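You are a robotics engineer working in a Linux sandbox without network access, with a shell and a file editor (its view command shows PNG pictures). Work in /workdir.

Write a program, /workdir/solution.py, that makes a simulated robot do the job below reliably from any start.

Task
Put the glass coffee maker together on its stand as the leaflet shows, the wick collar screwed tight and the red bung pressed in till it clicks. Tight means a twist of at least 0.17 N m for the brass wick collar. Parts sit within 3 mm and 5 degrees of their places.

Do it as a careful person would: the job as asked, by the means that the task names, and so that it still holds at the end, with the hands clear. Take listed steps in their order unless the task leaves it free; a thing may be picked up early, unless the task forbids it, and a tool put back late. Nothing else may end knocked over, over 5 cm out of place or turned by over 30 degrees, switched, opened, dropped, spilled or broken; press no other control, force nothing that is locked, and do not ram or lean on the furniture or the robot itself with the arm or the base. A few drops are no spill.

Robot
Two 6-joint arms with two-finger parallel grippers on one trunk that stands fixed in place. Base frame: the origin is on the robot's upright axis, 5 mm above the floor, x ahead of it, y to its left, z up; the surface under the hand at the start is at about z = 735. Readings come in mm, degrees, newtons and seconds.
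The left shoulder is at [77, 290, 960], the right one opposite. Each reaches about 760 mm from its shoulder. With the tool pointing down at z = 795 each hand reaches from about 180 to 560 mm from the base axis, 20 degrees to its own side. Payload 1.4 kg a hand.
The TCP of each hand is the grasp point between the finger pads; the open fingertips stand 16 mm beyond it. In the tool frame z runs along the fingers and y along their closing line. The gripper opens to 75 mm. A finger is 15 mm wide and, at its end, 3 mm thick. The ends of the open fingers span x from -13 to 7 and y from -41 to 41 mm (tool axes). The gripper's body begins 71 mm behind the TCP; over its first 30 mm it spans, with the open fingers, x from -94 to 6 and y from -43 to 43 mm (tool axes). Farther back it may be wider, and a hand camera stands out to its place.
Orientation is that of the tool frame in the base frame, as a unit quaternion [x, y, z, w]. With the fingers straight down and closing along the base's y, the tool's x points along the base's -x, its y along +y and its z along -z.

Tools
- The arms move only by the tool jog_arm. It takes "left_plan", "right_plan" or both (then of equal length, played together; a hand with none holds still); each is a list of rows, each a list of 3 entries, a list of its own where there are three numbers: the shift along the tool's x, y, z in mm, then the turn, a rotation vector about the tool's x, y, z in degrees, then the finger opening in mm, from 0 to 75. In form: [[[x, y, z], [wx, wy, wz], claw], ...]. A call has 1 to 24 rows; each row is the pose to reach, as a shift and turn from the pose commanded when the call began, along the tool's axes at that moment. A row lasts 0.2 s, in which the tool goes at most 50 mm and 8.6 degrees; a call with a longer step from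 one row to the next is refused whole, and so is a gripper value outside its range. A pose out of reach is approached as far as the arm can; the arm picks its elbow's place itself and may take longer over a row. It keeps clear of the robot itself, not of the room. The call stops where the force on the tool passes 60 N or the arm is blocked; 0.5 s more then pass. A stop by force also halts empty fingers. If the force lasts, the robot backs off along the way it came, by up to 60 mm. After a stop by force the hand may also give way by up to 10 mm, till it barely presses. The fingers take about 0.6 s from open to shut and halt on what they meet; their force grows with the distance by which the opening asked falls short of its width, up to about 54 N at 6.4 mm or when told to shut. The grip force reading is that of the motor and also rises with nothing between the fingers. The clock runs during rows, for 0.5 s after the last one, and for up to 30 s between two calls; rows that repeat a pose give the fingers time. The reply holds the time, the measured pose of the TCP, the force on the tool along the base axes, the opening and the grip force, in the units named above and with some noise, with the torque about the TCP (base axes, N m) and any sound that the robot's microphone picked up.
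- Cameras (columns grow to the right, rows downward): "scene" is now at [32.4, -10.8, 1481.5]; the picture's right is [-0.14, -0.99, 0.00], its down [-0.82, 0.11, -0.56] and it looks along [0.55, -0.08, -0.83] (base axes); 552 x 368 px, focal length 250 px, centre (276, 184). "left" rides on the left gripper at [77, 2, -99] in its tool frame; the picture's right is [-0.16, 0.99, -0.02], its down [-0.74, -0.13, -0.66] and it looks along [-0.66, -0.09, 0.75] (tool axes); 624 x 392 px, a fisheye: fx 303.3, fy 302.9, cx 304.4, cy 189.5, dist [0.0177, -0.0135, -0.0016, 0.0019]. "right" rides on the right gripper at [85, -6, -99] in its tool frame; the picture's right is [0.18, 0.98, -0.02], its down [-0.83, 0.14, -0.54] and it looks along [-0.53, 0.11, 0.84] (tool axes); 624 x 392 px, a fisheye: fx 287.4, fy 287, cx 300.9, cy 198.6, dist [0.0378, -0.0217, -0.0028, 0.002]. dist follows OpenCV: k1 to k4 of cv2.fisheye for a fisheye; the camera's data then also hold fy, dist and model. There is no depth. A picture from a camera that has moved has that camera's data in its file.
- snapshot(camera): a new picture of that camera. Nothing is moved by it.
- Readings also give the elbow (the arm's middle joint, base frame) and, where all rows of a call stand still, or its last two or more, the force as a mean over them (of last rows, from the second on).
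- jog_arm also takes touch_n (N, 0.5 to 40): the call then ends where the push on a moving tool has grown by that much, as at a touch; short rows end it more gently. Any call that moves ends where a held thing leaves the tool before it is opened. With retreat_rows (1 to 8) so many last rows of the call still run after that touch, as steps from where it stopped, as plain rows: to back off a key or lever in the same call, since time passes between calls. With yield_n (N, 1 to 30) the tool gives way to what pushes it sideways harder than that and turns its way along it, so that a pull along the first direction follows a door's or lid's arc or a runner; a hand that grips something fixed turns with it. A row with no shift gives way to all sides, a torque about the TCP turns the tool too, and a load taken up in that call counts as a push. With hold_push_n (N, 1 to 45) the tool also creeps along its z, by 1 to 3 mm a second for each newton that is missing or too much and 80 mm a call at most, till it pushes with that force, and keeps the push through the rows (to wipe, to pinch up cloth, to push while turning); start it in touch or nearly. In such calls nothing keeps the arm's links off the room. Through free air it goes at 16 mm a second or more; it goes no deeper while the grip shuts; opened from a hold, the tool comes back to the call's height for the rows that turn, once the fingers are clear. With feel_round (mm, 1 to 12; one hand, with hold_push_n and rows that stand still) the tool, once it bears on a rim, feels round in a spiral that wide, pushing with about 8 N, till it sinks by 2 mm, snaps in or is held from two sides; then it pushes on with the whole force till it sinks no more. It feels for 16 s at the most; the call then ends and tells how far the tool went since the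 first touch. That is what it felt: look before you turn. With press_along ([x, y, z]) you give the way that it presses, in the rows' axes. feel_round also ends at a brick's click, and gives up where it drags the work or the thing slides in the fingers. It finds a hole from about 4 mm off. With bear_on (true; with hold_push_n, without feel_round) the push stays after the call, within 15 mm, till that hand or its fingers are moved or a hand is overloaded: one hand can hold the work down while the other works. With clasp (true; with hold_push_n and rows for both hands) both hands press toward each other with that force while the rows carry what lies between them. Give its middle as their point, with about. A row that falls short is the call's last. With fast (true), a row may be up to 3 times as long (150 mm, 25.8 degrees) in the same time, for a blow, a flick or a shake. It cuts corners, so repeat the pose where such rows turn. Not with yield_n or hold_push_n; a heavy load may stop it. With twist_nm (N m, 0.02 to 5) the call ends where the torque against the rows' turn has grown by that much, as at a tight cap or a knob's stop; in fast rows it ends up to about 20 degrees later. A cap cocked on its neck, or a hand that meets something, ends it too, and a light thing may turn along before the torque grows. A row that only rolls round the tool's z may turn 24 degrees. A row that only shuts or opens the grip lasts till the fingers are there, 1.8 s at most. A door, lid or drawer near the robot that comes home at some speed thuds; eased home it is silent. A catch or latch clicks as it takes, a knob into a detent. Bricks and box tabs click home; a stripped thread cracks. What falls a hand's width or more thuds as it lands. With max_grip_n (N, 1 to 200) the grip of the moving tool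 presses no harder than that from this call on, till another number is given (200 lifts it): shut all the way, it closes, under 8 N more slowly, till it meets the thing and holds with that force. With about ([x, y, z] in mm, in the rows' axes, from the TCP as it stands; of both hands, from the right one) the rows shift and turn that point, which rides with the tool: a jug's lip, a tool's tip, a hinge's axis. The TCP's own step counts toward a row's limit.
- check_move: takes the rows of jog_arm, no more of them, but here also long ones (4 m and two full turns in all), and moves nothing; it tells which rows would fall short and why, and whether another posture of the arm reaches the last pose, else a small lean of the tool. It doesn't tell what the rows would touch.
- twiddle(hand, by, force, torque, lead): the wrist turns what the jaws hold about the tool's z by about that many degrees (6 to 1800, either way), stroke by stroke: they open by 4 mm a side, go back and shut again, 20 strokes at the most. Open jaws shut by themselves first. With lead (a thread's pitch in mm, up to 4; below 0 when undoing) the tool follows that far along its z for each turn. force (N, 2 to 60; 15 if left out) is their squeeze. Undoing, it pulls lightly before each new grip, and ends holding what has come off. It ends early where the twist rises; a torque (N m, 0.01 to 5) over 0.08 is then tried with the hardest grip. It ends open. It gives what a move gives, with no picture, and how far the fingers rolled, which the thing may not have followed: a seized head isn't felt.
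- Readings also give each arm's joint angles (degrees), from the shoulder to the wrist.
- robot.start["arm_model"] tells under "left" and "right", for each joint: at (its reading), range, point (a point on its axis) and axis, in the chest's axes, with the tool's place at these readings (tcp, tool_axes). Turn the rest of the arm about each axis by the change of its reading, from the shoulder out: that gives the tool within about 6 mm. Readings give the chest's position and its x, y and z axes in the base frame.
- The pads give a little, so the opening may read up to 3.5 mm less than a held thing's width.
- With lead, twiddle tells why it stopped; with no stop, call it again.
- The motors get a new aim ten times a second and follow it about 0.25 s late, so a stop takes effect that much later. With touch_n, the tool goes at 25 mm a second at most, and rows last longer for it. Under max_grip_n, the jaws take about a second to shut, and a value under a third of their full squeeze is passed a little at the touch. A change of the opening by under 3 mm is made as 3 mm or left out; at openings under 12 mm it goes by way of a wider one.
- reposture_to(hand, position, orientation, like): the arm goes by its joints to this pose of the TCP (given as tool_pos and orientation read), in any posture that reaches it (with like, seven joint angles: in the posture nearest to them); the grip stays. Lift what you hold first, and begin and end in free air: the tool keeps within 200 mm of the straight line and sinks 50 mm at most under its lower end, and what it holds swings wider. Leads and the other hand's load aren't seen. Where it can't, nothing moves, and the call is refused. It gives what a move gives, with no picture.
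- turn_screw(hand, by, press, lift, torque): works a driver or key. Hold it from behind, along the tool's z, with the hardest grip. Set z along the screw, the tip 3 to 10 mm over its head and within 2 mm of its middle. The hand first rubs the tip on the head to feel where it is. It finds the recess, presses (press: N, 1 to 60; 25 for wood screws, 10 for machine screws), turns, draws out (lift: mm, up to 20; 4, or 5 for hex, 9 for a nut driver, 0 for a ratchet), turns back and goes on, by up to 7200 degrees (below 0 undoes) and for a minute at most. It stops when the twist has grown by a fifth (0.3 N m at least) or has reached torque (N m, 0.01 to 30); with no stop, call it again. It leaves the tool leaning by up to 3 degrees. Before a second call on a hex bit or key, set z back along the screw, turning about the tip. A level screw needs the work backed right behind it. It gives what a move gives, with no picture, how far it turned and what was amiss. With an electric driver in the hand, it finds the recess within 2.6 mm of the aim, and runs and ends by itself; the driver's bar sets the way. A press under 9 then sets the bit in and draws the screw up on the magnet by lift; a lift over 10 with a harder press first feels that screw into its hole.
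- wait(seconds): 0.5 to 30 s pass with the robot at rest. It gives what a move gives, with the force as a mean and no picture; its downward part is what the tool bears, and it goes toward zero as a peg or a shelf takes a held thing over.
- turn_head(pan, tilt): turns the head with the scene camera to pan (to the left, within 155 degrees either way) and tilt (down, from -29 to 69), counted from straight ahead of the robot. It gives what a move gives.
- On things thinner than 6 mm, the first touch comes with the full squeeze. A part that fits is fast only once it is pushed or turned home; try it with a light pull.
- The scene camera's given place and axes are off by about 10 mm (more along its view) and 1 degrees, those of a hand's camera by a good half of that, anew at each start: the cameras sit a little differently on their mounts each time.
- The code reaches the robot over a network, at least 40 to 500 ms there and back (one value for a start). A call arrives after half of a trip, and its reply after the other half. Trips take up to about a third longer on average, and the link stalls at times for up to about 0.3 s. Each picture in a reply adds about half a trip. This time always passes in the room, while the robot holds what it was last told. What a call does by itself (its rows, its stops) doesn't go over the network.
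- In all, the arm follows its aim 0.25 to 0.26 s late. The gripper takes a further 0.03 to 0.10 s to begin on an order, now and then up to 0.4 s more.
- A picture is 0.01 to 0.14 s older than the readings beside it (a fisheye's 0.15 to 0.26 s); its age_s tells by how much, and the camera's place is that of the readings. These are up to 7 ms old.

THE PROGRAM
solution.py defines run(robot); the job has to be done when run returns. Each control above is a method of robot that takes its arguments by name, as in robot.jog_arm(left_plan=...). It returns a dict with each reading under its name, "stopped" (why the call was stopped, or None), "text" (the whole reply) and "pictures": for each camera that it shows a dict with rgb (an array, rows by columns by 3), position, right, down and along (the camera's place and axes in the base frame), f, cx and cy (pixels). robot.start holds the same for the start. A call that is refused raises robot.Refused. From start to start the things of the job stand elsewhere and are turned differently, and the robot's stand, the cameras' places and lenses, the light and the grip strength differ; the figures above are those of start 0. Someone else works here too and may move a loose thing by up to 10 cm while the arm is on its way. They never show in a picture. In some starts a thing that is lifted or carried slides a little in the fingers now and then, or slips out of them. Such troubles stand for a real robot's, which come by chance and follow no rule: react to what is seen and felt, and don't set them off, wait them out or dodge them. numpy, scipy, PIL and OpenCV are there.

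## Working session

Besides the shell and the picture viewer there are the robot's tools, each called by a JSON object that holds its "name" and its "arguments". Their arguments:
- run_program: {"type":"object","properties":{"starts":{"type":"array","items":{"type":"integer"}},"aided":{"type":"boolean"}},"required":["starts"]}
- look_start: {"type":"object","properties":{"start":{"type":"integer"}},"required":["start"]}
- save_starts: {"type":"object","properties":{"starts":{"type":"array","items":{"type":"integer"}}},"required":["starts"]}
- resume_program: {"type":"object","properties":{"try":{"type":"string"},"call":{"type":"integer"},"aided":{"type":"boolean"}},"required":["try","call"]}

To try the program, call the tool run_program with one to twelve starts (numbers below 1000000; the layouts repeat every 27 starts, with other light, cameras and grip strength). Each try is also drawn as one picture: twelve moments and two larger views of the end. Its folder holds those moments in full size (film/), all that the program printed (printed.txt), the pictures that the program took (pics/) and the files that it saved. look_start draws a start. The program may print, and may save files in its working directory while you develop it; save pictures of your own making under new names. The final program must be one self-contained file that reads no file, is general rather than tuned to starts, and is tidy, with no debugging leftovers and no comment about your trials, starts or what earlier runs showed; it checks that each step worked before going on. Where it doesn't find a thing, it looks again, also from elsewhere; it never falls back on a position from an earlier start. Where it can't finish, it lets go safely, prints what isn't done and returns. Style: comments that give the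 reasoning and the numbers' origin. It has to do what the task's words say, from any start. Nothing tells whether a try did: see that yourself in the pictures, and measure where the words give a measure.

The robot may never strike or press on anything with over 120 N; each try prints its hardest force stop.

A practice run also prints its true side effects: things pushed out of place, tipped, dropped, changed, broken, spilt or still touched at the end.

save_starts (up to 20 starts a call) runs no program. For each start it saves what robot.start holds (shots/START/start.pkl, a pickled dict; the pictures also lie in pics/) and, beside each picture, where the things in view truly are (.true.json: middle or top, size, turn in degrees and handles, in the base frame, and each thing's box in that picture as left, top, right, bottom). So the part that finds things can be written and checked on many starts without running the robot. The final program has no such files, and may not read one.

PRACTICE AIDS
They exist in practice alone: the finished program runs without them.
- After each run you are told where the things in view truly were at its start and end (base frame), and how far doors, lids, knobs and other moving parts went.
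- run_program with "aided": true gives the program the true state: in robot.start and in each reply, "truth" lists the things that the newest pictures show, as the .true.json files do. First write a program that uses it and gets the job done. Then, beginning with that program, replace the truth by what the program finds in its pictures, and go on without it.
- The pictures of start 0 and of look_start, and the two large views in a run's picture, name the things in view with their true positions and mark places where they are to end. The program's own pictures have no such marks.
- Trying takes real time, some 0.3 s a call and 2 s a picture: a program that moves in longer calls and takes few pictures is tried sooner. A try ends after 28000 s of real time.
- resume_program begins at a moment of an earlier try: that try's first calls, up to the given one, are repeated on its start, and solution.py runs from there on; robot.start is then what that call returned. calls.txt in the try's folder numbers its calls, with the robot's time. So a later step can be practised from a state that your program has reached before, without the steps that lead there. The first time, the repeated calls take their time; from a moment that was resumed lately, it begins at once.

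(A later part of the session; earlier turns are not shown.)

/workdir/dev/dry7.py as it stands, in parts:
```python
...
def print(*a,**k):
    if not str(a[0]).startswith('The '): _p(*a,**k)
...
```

{"name": "run_program", "arguments": {"starts": [51,52,53,108,109,112,113,119,122,131]}}

```text
start 51: the program ran to its end; ended at 1350 s after 676 calls; force stops 0; side effects: none; picture: runs/080_start51/film.png
truly, at the start (base frame, mm): coffee maker stand middle [483.0, -68.0, 792.0], turned -104.0 degrees; copper spirit burner middle [383.0, -258.0, 766.0], turned -105.0 degrees; glass globe middle [537.0, 284.0, 809.0], turned -102.0 degrees; glass funnel middle [558.0, -321.0, 858.0], turned -88.0 degrees; blue filter rod middle [555.0, -231.0, 813.0], turned -88.0 degrees; black funnel lid middle [415.0, 137.0, 764.0], turned -118.0 degrees; brass wick collar middle [309.0, 162.0, 758.0], turned -91.0 degrees; red rubber bung middle [627.0, 78.0, 760.0], turned -38.0 degrees
truly, at the end (base frame, mm): coffee maker stand middle [483.0, -68.0, 792.0], turned -104.0 degrees; copper spirit burner middle [495.0, -71.0, 780.0], turned 168.0 degrees; glass globe middle [495.0, -70.0, 885.0], turned -142.0 degrees; glass funnel middle [495.0, -70.0, 956.0], turned -58.0 degrees; blue filter rod middle [495.0, -70.0, 996.0], turned -70.0 degrees; black funnel lid middle [496.0, -69.0, 1062.0], turned -141.0 degrees; brass wick collar middle [495.0, -71.0, 802.0], turned -178.0 degrees; red rubber bung middle [495.0, -70.0, 946.0], turned -56.0 degrees
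The wick collar holds a twist of 0.41 N m.
The bung has clicked.
The coffee maker is put together.

start 52: the program ran to its end; ended at 1410 s after 708 calls; force stops 0; side effects: none; picture: runs/080_start52/film.png
truly, at the start (base frame, mm): coffee maker stand middle [513.0, -75.0, 781.0], turned -103.0 degrees; copper spirit burner middle [403.0, 54.0, 755.0], turned -76.0 degrees; glass globe middle [536.0, 228.0, 798.0], turned -58.0 degrees; glass funnel middle [523.0, -360.0, 847.0], turned -96.0 degrees; blue filter rod middle [532.0, -271.0, 802.0], turned -96.0 degrees; black funnel lid middle [428.0, -230.0, 753.0], turned -61.0 degrees; brass wick collar middle [524.0, 35.0, 747.0], turned -105.0 degrees; red rubber bung middle [414.0, 255.0, 749.0], turned -82.0 degrees
truly, at the end (base frame, mm): coffee maker stand middle [513.0, -75.0, 781.0], turned -103.0 degrees; copper spirit burner middle [524.0, -78.0, 769.0], turned -161.0 degrees; glass globe middle [524.0, -78.0, 874.0], turned -88.0 degrees; glass funnel middle [524.0, -78.0, 945.0], turned -63.0 degrees; blue filter rod middle [524.0, -79.0, 985.0], turned -76.0 degrees; black funnel lid middle [524.0, -78.0, 1051.0], turned -46.0 degrees; brass wick collar middle [524.0, -78.0, 791.0], turned -153.0 degrees; red rubber bung middle [524.0, -78.0, 935.0], turned -115.0 degrees
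The wick collar holds a twist of 0.42 N m.
The bung has clicked.
The coffee maker is put together.

start 53: the program ran to its end; ended at 1089 s after 614 calls; force stops 0; side effects: none; picture: runs/080_start53/film.png
truly, at the start (base frame, mm): coffee maker stand middle [489.0, 53.0, 784.0], turned -81.0 degrees; copper spirit burner middle [327.0, 121.0, 758.0], turned -65.0 degrees; glass globe middle [536.0, 342.0, 801.0], turned -94.0 degrees; glass funnel middle [537.0, -296.0, 850.0], turned -89.0 degrees; blue filter rod middle [535.0, -206.0, 805.0], turned -89.0 degrees; black funnel lid middle [424.0, -160.0, 756.0], turned -123.0 degrees; brass wick collar middle [436.0, 147.0, 750.0], turned -80.0 degrees; red rubber bung middle [402.0, 240.0, 752.0], turned -89.0 degrees; leaflet middle [750.0, 238.0, 872.0], turned -91.0 degrees
truly, at the end (base frame, mm): coffee maker stand middle [489.0, 53.0, 784.0], turned -81.0 degrees; copper spirit burner middle [501.0, 56.0, 772.0], turned -173.0 degrees; glass globe middle [501.0, 55.0, 877.0], turned -129.0 degrees; glass funnel middle [501.0, 54.0, 948.0], turned -42.0 degrees; blue filter rod middle [501.0, 54.0, 988.0], turned -72.0 degrees; black funnel lid middle [500.0, 55.0, 1055.0], turned -100.0 degrees; brass wick collar middle [501.0, 56.0, 794.0], turned 70.0 degrees; red rubber bung middle [501.0, 55.0, 939.0], turned -108.0 degrees
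The wick collar holds a twist of 0.44 N m.
The bung has clicked.
The coffee maker is put together.

start 108: the program ran to its end; ended at 1467 s after 707 calls; force stops 0; side effects: none; picture: runs/080_start108/film.png
truly, at the start (base frame, mm): coffee maker stand middle [521.0, -139.0, 780.0], turned -68.0 degrees; copper spirit burner middle [402.0, -326.0, 754.0], turned -110.0 degrees; glass globe middle [481.0, 211.0, 798.0], turned -94.0 degrees; glass funnel middle [585.0, -363.0, 846.0], turned -88.0 degrees; blue filter rod middle [582.0, -273.0, 801.0], turned -88.0 degrees; black funnel lid middle [390.0, 116.0, 753.0], turned -119.0 degrees; brass wick collar middle [497.0, 34.0, 746.0], turned -81.0 degrees; red rubber bung middle [396.0, 20.0, 749.0], turned -116.0 degrees
truly, at the end (base frame, mm): coffee maker stand middle [521.0, -139.0, 780.0], turned -68.0 degrees; copper spirit burner middle [534.0, -135.0, 768.0], turned -83.0 degrees; glass globe middle [533.0, -134.0, 874.0], turned -121.0 degrees; glass funnel middle [533.0, -134.0, 944.0], turned -58.0 degrees; blue filter rod middle [533.0, -134.0, 984.0], turned -71.0 degrees; black funnel lid middle [533.0, -133.0, 1051.0], turned -151.0 degrees; brass wick collar middle [534.0, -135.0, 790.0], turned -1.0 degrees; red rubber bung middle [533.0, -134.0, 935.0], turned -141.0 degrees
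The wick collar holds a twist of 0.37 N m.
The bung has clicked.
The coffee maker is put together.

start 109: the program ran to its end; ended at 1141 s after 608 calls; force stops 0; side effects: none; picture: runs/080_start109/film.png
truly, at the start (base frame, mm): coffee maker stand middle [501.0, -148.0, 783.0], turned -115.0 degrees; copper spirit burner middle [388.0, 40.0, 757.0], turned -111.0 degrees; glass globe middle [562.0, 204.0, 800.0], turned -55.0 degrees; glass funnel middle [561.0, -427.0, 849.0], turned -97.0 degrees; blue filter rod middle [571.0, -337.0, 804.0], turned -97.0 degrees; black funnel lid middle [360.0, -328.0, 755.0], turned -87.0 degrees; brass wick collar middle [464.0, 143.0, 749.0], turned -80.0 degrees; red rubber bung middle [602.0, -64.0, 751.0], turned -120.0 degrees
truly, at the end (base frame, mm): coffee maker stand middle [501.0, -148.0, 783.0], turned -115.0 degrees; copper spirit burner middle [513.0, -153.0, 771.0], turned 110.0 degrees; glass globe middle [512.0, -154.0, 876.0], turned -90.0 degrees; glass funnel middle [512.0, -154.0, 947.0], turned -64.0 degrees; blue filter rod middle [512.0, -154.0, 987.0], turned -64.0 degrees; black funnel lid middle [512.0, -154.0, 1054.0], turned -17.0 degrees; brass wick collar middle [513.0, -153.0, 793.0], turned 138.0 degrees; red rubber bung middle [512.0, -154.0, 938.0], turned -131.0 degrees
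The wick collar holds a twist of 0.41 N m.
The bung has clicked.
The coffee maker is put together.

start 112: the program ran to its end; ended at 1291 s after 640 calls; force stops 0; side effects: none; picture: runs/080_start112/film.png
truly, at the start (base frame, mm): coffee maker stand middle [480.0, -8.0, 780.0], turned -58.0 degrees; copper spirit burner middle [454.0, 107.0, 754.0], turned -67.0 degrees; glass globe middle [517.0, 309.0, 798.0], turned -75.0 degrees; glass funnel middle [562.0, -292.0, 846.0], turned -88.0 degrees; blue filter rod middle [560.0, -202.0, 801.0], turned -88.0 degrees; black funnel lid middle [452.0, -258.0, 753.0], turned -101.0 degrees; brass wick collar middle [358.0, 131.0, 746.0], turned -67.0 degrees; red rubber bung middle [529.0, 179.0, 749.0], turned -65.0 degrees
truly, at the end (base frame, mm): coffee maker stand middle [480.0, -8.0, 780.0], turned -58.0 degrees; copper spirit burner middle [491.0, 0.0, 768.0], turned -163.0 degrees; glass globe middle [491.0, -1.0, 874.0], turned -111.0 degrees; glass funnel middle [491.0, -1.0, 944.0], turned -50.0 degrees; blue filter rod middle [491.0, -1.0, 984.0], turned -80.0 degrees; black funnel lid middle [491.0, -1.0, 1051.0], turned -73.0 degrees; brass wick collar middle [491.0, 0.0, 790.0], turned -174.0 degrees; red rubber bung middle [491.0, -1.0, 935.0], turned -85.0 degrees
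The wick collar holds a twist of 0.43 N m.
The bung has clicked.
The coffee maker is put together.

start 113: the program ran to its end; ended at 1175 s after 639 calls; force stops 0; side effects: none; picture: runs/080_start113/film.png
truly, at the start (base frame, mm): coffee maker stand middle [481.0, -97.0, 777.0], turned -100.0 degrees; copper spirit burner middle [474.0, 51.0, 751.0], turned -88.0 degrees; glass globe middle [563.0, 192.0, 795.0], turned -85.0 degrees; glass funnel middle [538.0, -348.0, 843.0], turned -92.0 degrees; blue filter rod middle [541.0, -258.0, 798.0], turned -92.0 degrees; black funnel lid middle [352.0, -208.0, 750.0], turned -114.0 degrees; brass wick collar middle [395.0, 153.0, 743.0], turned -114.0 degrees; red rubber bung middle [463.0, 165.0, 746.0], turned -101.0 degrees; leaflet middle [735.0, 159.0, 865.0], turned -89.0 degrees
truly, at the end (base frame, mm): coffee maker stand middle [481.0, -97.0, 777.0], turned -100.0 degrees; copper spirit burner middle [493.0, -98.0, 765.0], turned -161.0 degrees; glass globe middle [493.0, -98.0, 871.0], turned -116.0 degrees; glass funnel middle [493.0, -99.0, 941.0], turned -61.0 degrees; blue filter rod middle [493.0, -99.0, 981.0], turned -69.0 degrees; black funnel lid middle [493.0, -99.0, 1048.0], turned -136.0 degrees; brass wick collar middle [493.0, -98.0, 787.0], turned 136.0 degrees; red rubber bung middle [493.0, -98.0, 932.0], turned -125.0 degrees
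The wick collar holds a twist of 0.44 N m.
The bung has clicked.
The coffee maker is put together.

start 119: the program ran to its end; ended at 1259 s after 695 calls; force stops 0; side effects: none; picture: runs/080_start119/film.png
truly, at the start (base frame, mm): coffee maker stand middle [492.0, 55.0, 781.0], turned -80.0 degrees; copper spirit burner middle [429.0, 154.0, 755.0], turned -60.0 degrees; glass globe middle [527.0, 275.0, 799.0], turned -101.0 degrees; glass funnel middle [575.0, -273.0, 847.0], turned -84.0 degrees; blue filter rod middle [566.0, -184.0, 802.0], turned -84.0 degrees; black funnel lid middle [365.0, -148.0, 754.0], turned -121.0 degrees; brass wick collar middle [530.0, 176.0, 747.0], turned -108.0 degrees; red rubber bung middle [328.0, 192.0, 750.0], turned -67.0 degrees; leaflet middle [713.0, 292.0, 869.0], turned -90.0 degrees
truly, at the end (base frame, mm): coffee maker stand middle [492.0, 55.0, 781.0], turned -80.0 degrees; copper spirit burner middle [504.0, 58.0, 769.0], turned -142.0 degrees; glass globe middle [503.0, 57.0, 875.0], turned -133.0 degrees; glass funnel middle [503.0, 56.0, 945.0], turned -47.0 degrees; blue filter rod middle [503.0, 56.0, 985.0], turned -60.0 degrees; black funnel lid middle [503.0, 56.0, 1052.0], turned -94.0 degrees; brass wick collar middle [504.0, 58.0, 791.0], turned 87.0 degrees; red rubber bung middle [503.0, 57.0, 936.0], turned -90.0 degrees
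The wick collar holds a twist of 0.46 N m.
The bung has clicked.
The coffee maker is put together.

start 122: the program ran to its end; ended at 1235 s after 687 calls; force stops 0; side effects: none; picture: runs/080_start122/film.png
truly, at the start (base frame, mm): coffee maker stand middle [550.0, 161.0, 794.0], turned -74.0 degrees; copper spirit burner middle [357.0, 49.0, 768.0], turned -58.0 degrees; glass globe middle [364.0, 338.0, 811.0], turned -40.0 degrees; glass funnel middle [765.0, -54.0, 860.0], turned -44.0 degrees; blue filter rod middle [700.0, 9.0, 815.0], turned -44.0 degrees; black funnel lid middle [586.0, -134.0, 766.0], turned -86.0 degrees; brass wick collar middle [365.0, 188.0, 760.0], turned -72.0 degrees; red rubber bung middle [246.0, 295.0, 762.0], turned -22.0 degrees; leaflet middle [465.0, 549.0, 882.0], turned -58.0 degrees
truly, at the end (base frame, mm): coffee maker stand middle [550.0, 161.0, 794.0], turned -74.0 degrees; copper spirit burner middle [562.0, 165.0, 782.0], turned -136.0 degrees; glass globe middle [562.0, 165.0, 887.0], turned -64.0 degrees; glass funnel middle [562.0, 166.0, 958.0], turned -24.0 degrees; blue filter rod middle [562.0, 166.0, 998.0], turned -69.0 degrees; black funnel lid middle [562.0, 165.0, 1065.0], turned -67.0 degrees; brass wick collar middle [562.0, 165.0, 804.0], turned -170.0 degrees; red rubber bung middle [562.0, 165.0, 949.0], turned -69.0 degrees; leaflet middle [465.0, 549.0, 882.0], turned -58.0 degrees
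The wick collar holds a twist of 0.46 N m.
The bung has clicked.
The coffee maker is put together.

start 131: the program ran to its end; ended at 1080 s after 599 calls; force stops 0; side effects: none; picture: runs/080_start131/film.png
truly, at the start (base frame, mm): coffee maker stand middle [479.0, -61.0, 788.0], turned -93.0 degrees; copper spirit burner middle [372.0, 77.0, 762.0], turned -98.0 degrees; glass globe middle [557.0, 194.0, 805.0], turned -68.0 degrees; glass funnel middle [520.0, -370.0, 854.0], turned -96.0 degrees; blue filter rod middle [530.0, -281.0, 809.0], turned -96.0 degrees; black funnel lid middle [362.0, -244.0, 760.0], turned -81.0 degrees; brass wick collar middle [348.0, 195.0, 754.0], turned -122.0 degrees; red rubber bung middle [536.0, 108.0, 756.0], turned -121.0 degrees
truly, at the end (base frame, mm): coffee maker stand middle [479.0, -61.0, 788.0], turned -93.0 degrees; copper spirit burner middle [491.0, -61.0, 776.0], turned 145.0 degrees; glass globe middle [491.0, -62.0, 881.0], turned -96.0 degrees; glass funnel middle [492.0, -62.0, 952.0], turned -61.0 degrees; blue filter rod middle [492.0, -63.0, 991.0], turned -61.0 degrees; black funnel lid middle [492.0, -62.0, 1058.0], turned -92.0 degrees; brass wick collar middle [491.0, -61.0, 798.0], turned 105.0 degrees; red rubber bung middle [491.0, -62.0, 942.0], turned -139.0 degrees
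The wick collar holds a twist of 0.59 N m.
The bung has clicked.
The coffee maker is put together.
```

```bash
cd /workdir && python3 - <<'EOF'
import numpy as np,cv2
# stand(x,y,z,yaw); burner, globe, funnel, rod, lid, collar, bung
D={51:[(483,-68,792,-104),(495,-71,780),(495,-70,885),(495,-70,956),(495,-70,996),(496,-69,1062),(495,-71,802),(495,-70,946)],
52:[(513,-75,781,-103),(524,-78,769),(524,-78,874),(524,-78,945),(524,-79,985),(524,-78,1051),(524,-78,791),(524,-78,935)],
53:[(489,53,784,-81),(501,56,772),(501,55,877),(501,54,948),(501,54,988),(500,55,1055),(501,56,794),(501,55,939)],
108:[(521,-139,780,-68),(534,-135,768),(533,-134,874),(533,-134,944),(533,-134,984),(533,-133,1051),(534,-135,790),(533,-134,935)],
109:[(501,-148,783,-115),(513,-153,771),(512,-154,876),(512,-154,947),(512,-154,987),(512,-154,1054),(513,-153,793),(512,-154,938)],
112:[(480,-8,780,-58),(491,0,768),(491,-1,874),(491,-1,944),(491,-1,984),(491,-1,1051),(491,0,790),(491,-1,935)],
113:[(481,-97,777,-100),(493,-98,765),(493,-98,871),(493,-99,941),(493,-99,981),(493,-99,1048),(493,-98,787),(493,-98,932)],
119:[(492,55,781,-80),(504,58,769),(503,57,875),(503,56,945),(503,56,985),(503,56,1052),(504,58,791),(503,57,936)],
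122:[(550,161,794,-74),(562,165,782),(562,165,887),(562,166,958),(562,166,998),(562,165,1065),(562,165,804),(562,165,949)],
131:[(479,-61,788,-93),(491,-61,776),(491,-62,881),(492,-62,952),(492,-63,991),(492,-62,1058),(491,-61,798),(491,-62,942)]}
H=np.array([-12,93.4,164,203.8,270.5,10,154.5])
for s,(st,*P) in D.items():
    a=np.radians(st[3]+90);c=np.array(st[:2])+12.1*np.array([np.cos(a),np.sin(a)]);P=np.array(P,float)
    print(s,np.linalg.norm(np.c_[P[:,:2]-c,P[:,2]-st[2]-H],axis=1).round(1))
import glob
ims=[]
for s in D:
    im=cv2.imread(sorted(glob.glob(f'runs/080_start{s}/film/*.png'))[-1]);h,w=im.shape[:2]
    im=cv2.resize(im[int(.1*h):int(.8*h),int(.15*w):int(.9*w)],(480,300),interpolation=cv2.INTER_CUBIC);cv2.putText(im,str(s),(4,18),0,0.6,(0,255,255),2);ims.append(im)
ims+=[0*im]*2
cv2.imwrite('v/a.png',np.vstack([np.hstack(ims[k:k+3]) for k in range(0,12,3)]))
EOF
cmp solution.py runs/080_start131/solution.py && echo "solution.py is the file that ran"; grep -n -i "open(\|pickle\|truth\|debug\|imread\|trial\|start [0-9]" solution.py; grep -n "print(" solution.py
```

```text
51 [0.3 1.  1.  1.  2.4 0.3 1.1]
52 [0.8 0.9 0.8 1.5 1.  0.8 1. ]
53 [1.1 0.4 0.9 0.9 1.1 1.1 0.5]
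108 [1.9 1.1 0.9 0.9 1.7 1.9 1. ]
109 [1.  1.  0.9 0.9 1.  1.  1. ]
112 [1.8 1.1 0.9 1.  1.1 1.8 1.1]
113 [1.1 1.3 0.1 0.2 0.5 1.1 1.2]
119 [0.9 1.1 1.4 1.4 1.5 0.9 1. ]
122 [0.8 0.9 1.7 1.7 0.9 0.8 0.9]
131 [0.6 0.5 1.  1.8 1.1 0.6 0.6]
solution.py is the file that ran
2404:                print(f"The wick collar holds a twist of {twist:.2f} N m.")
2588:        print("The bung has clicked.")
2650:                print(f"{text}: {error}")
2696:    print(f"Not done: {'; '.join(undone)}." if undone else "The coffee maker is put together.")
```

View /workdir/v/a.png

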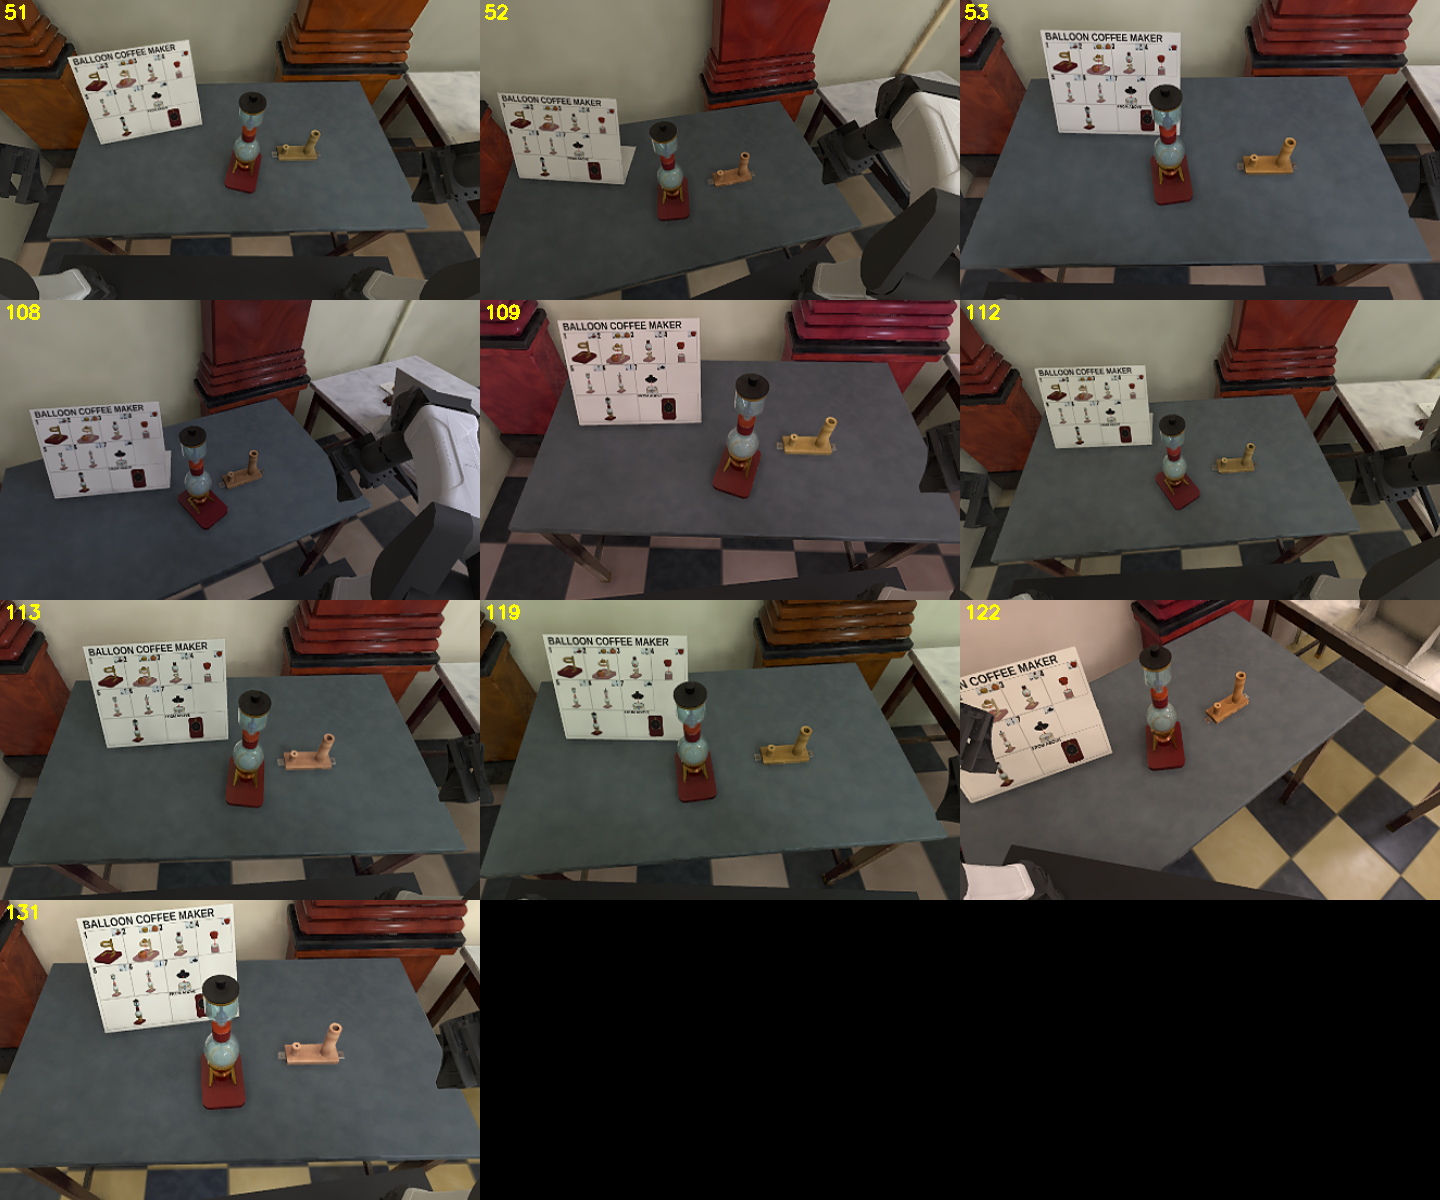

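```bash
cd /workdir && cmp solution.py dev/final_080.py && echo same && python3 -c "import ast;ast.parse(open('solution.py').read());print('parses')" && wc -l solution.py && grep -nE "open\(|pickle|imwrite|np\.load|np\.save|truth|TODO|DEBUG" solution.py | head; ls -d runs/080_*; for d in runs/080_*; do [ -f $d/printed.txt ] && { echo "== $d"; tail -n 4 $d/printed.txt; }; done
```

```text
same
parses
2696 solution.py
runs/080_start108
runs/080_start109
runs/080_start112
runs/080_start113
runs/080_start119
runs/080_start122
runs/080_start131
runs/080_start51
runs/080_start52
runs/080_start53
== runs/080_start108
The wick collar holds a twist of 0.37 N m.
The bung has clicked.
The coffee maker is put together.
== runs/080_start109
The wick collar holds a twist of 0.41 N m.
The bung has clicked.
The coffee maker is put together.
== runs/080_start112
The wick collar holds a twist of 0.43 N m.
The bung has clicked.
The coffee maker is put together.
== runs/080_start113
The wick collar holds a twist of 0.44 N m.
The bung has clicked.
The coffee maker is put together.
== runs/080_start119
The wick collar holds a twist of 0.46 N m.
The bung has clicked.
The coffee maker is put together.
== runs/080_start122
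The wick collar holds a twist of 0.46 N m.
The bung has clicked.
The coffee maker is put together.
== runs/080_start131
The wick collar holds a twist of 0.59 N m.
The bung has clicked.
The coffee maker is put together.
== runs/080_start51
The wick collar holds a twist of 0.41 N m.
The bung has clicked.
The coffee maker is put together.
== runs/080_start52
The wick collar holds a twist of 0.42 N m.
The bung has clicked.
The coffee maker is put together.
== runs/080_start53
The wick collar holds a twist of 0.44 N m.
The bung has clicked.
The coffee maker is put together.
```

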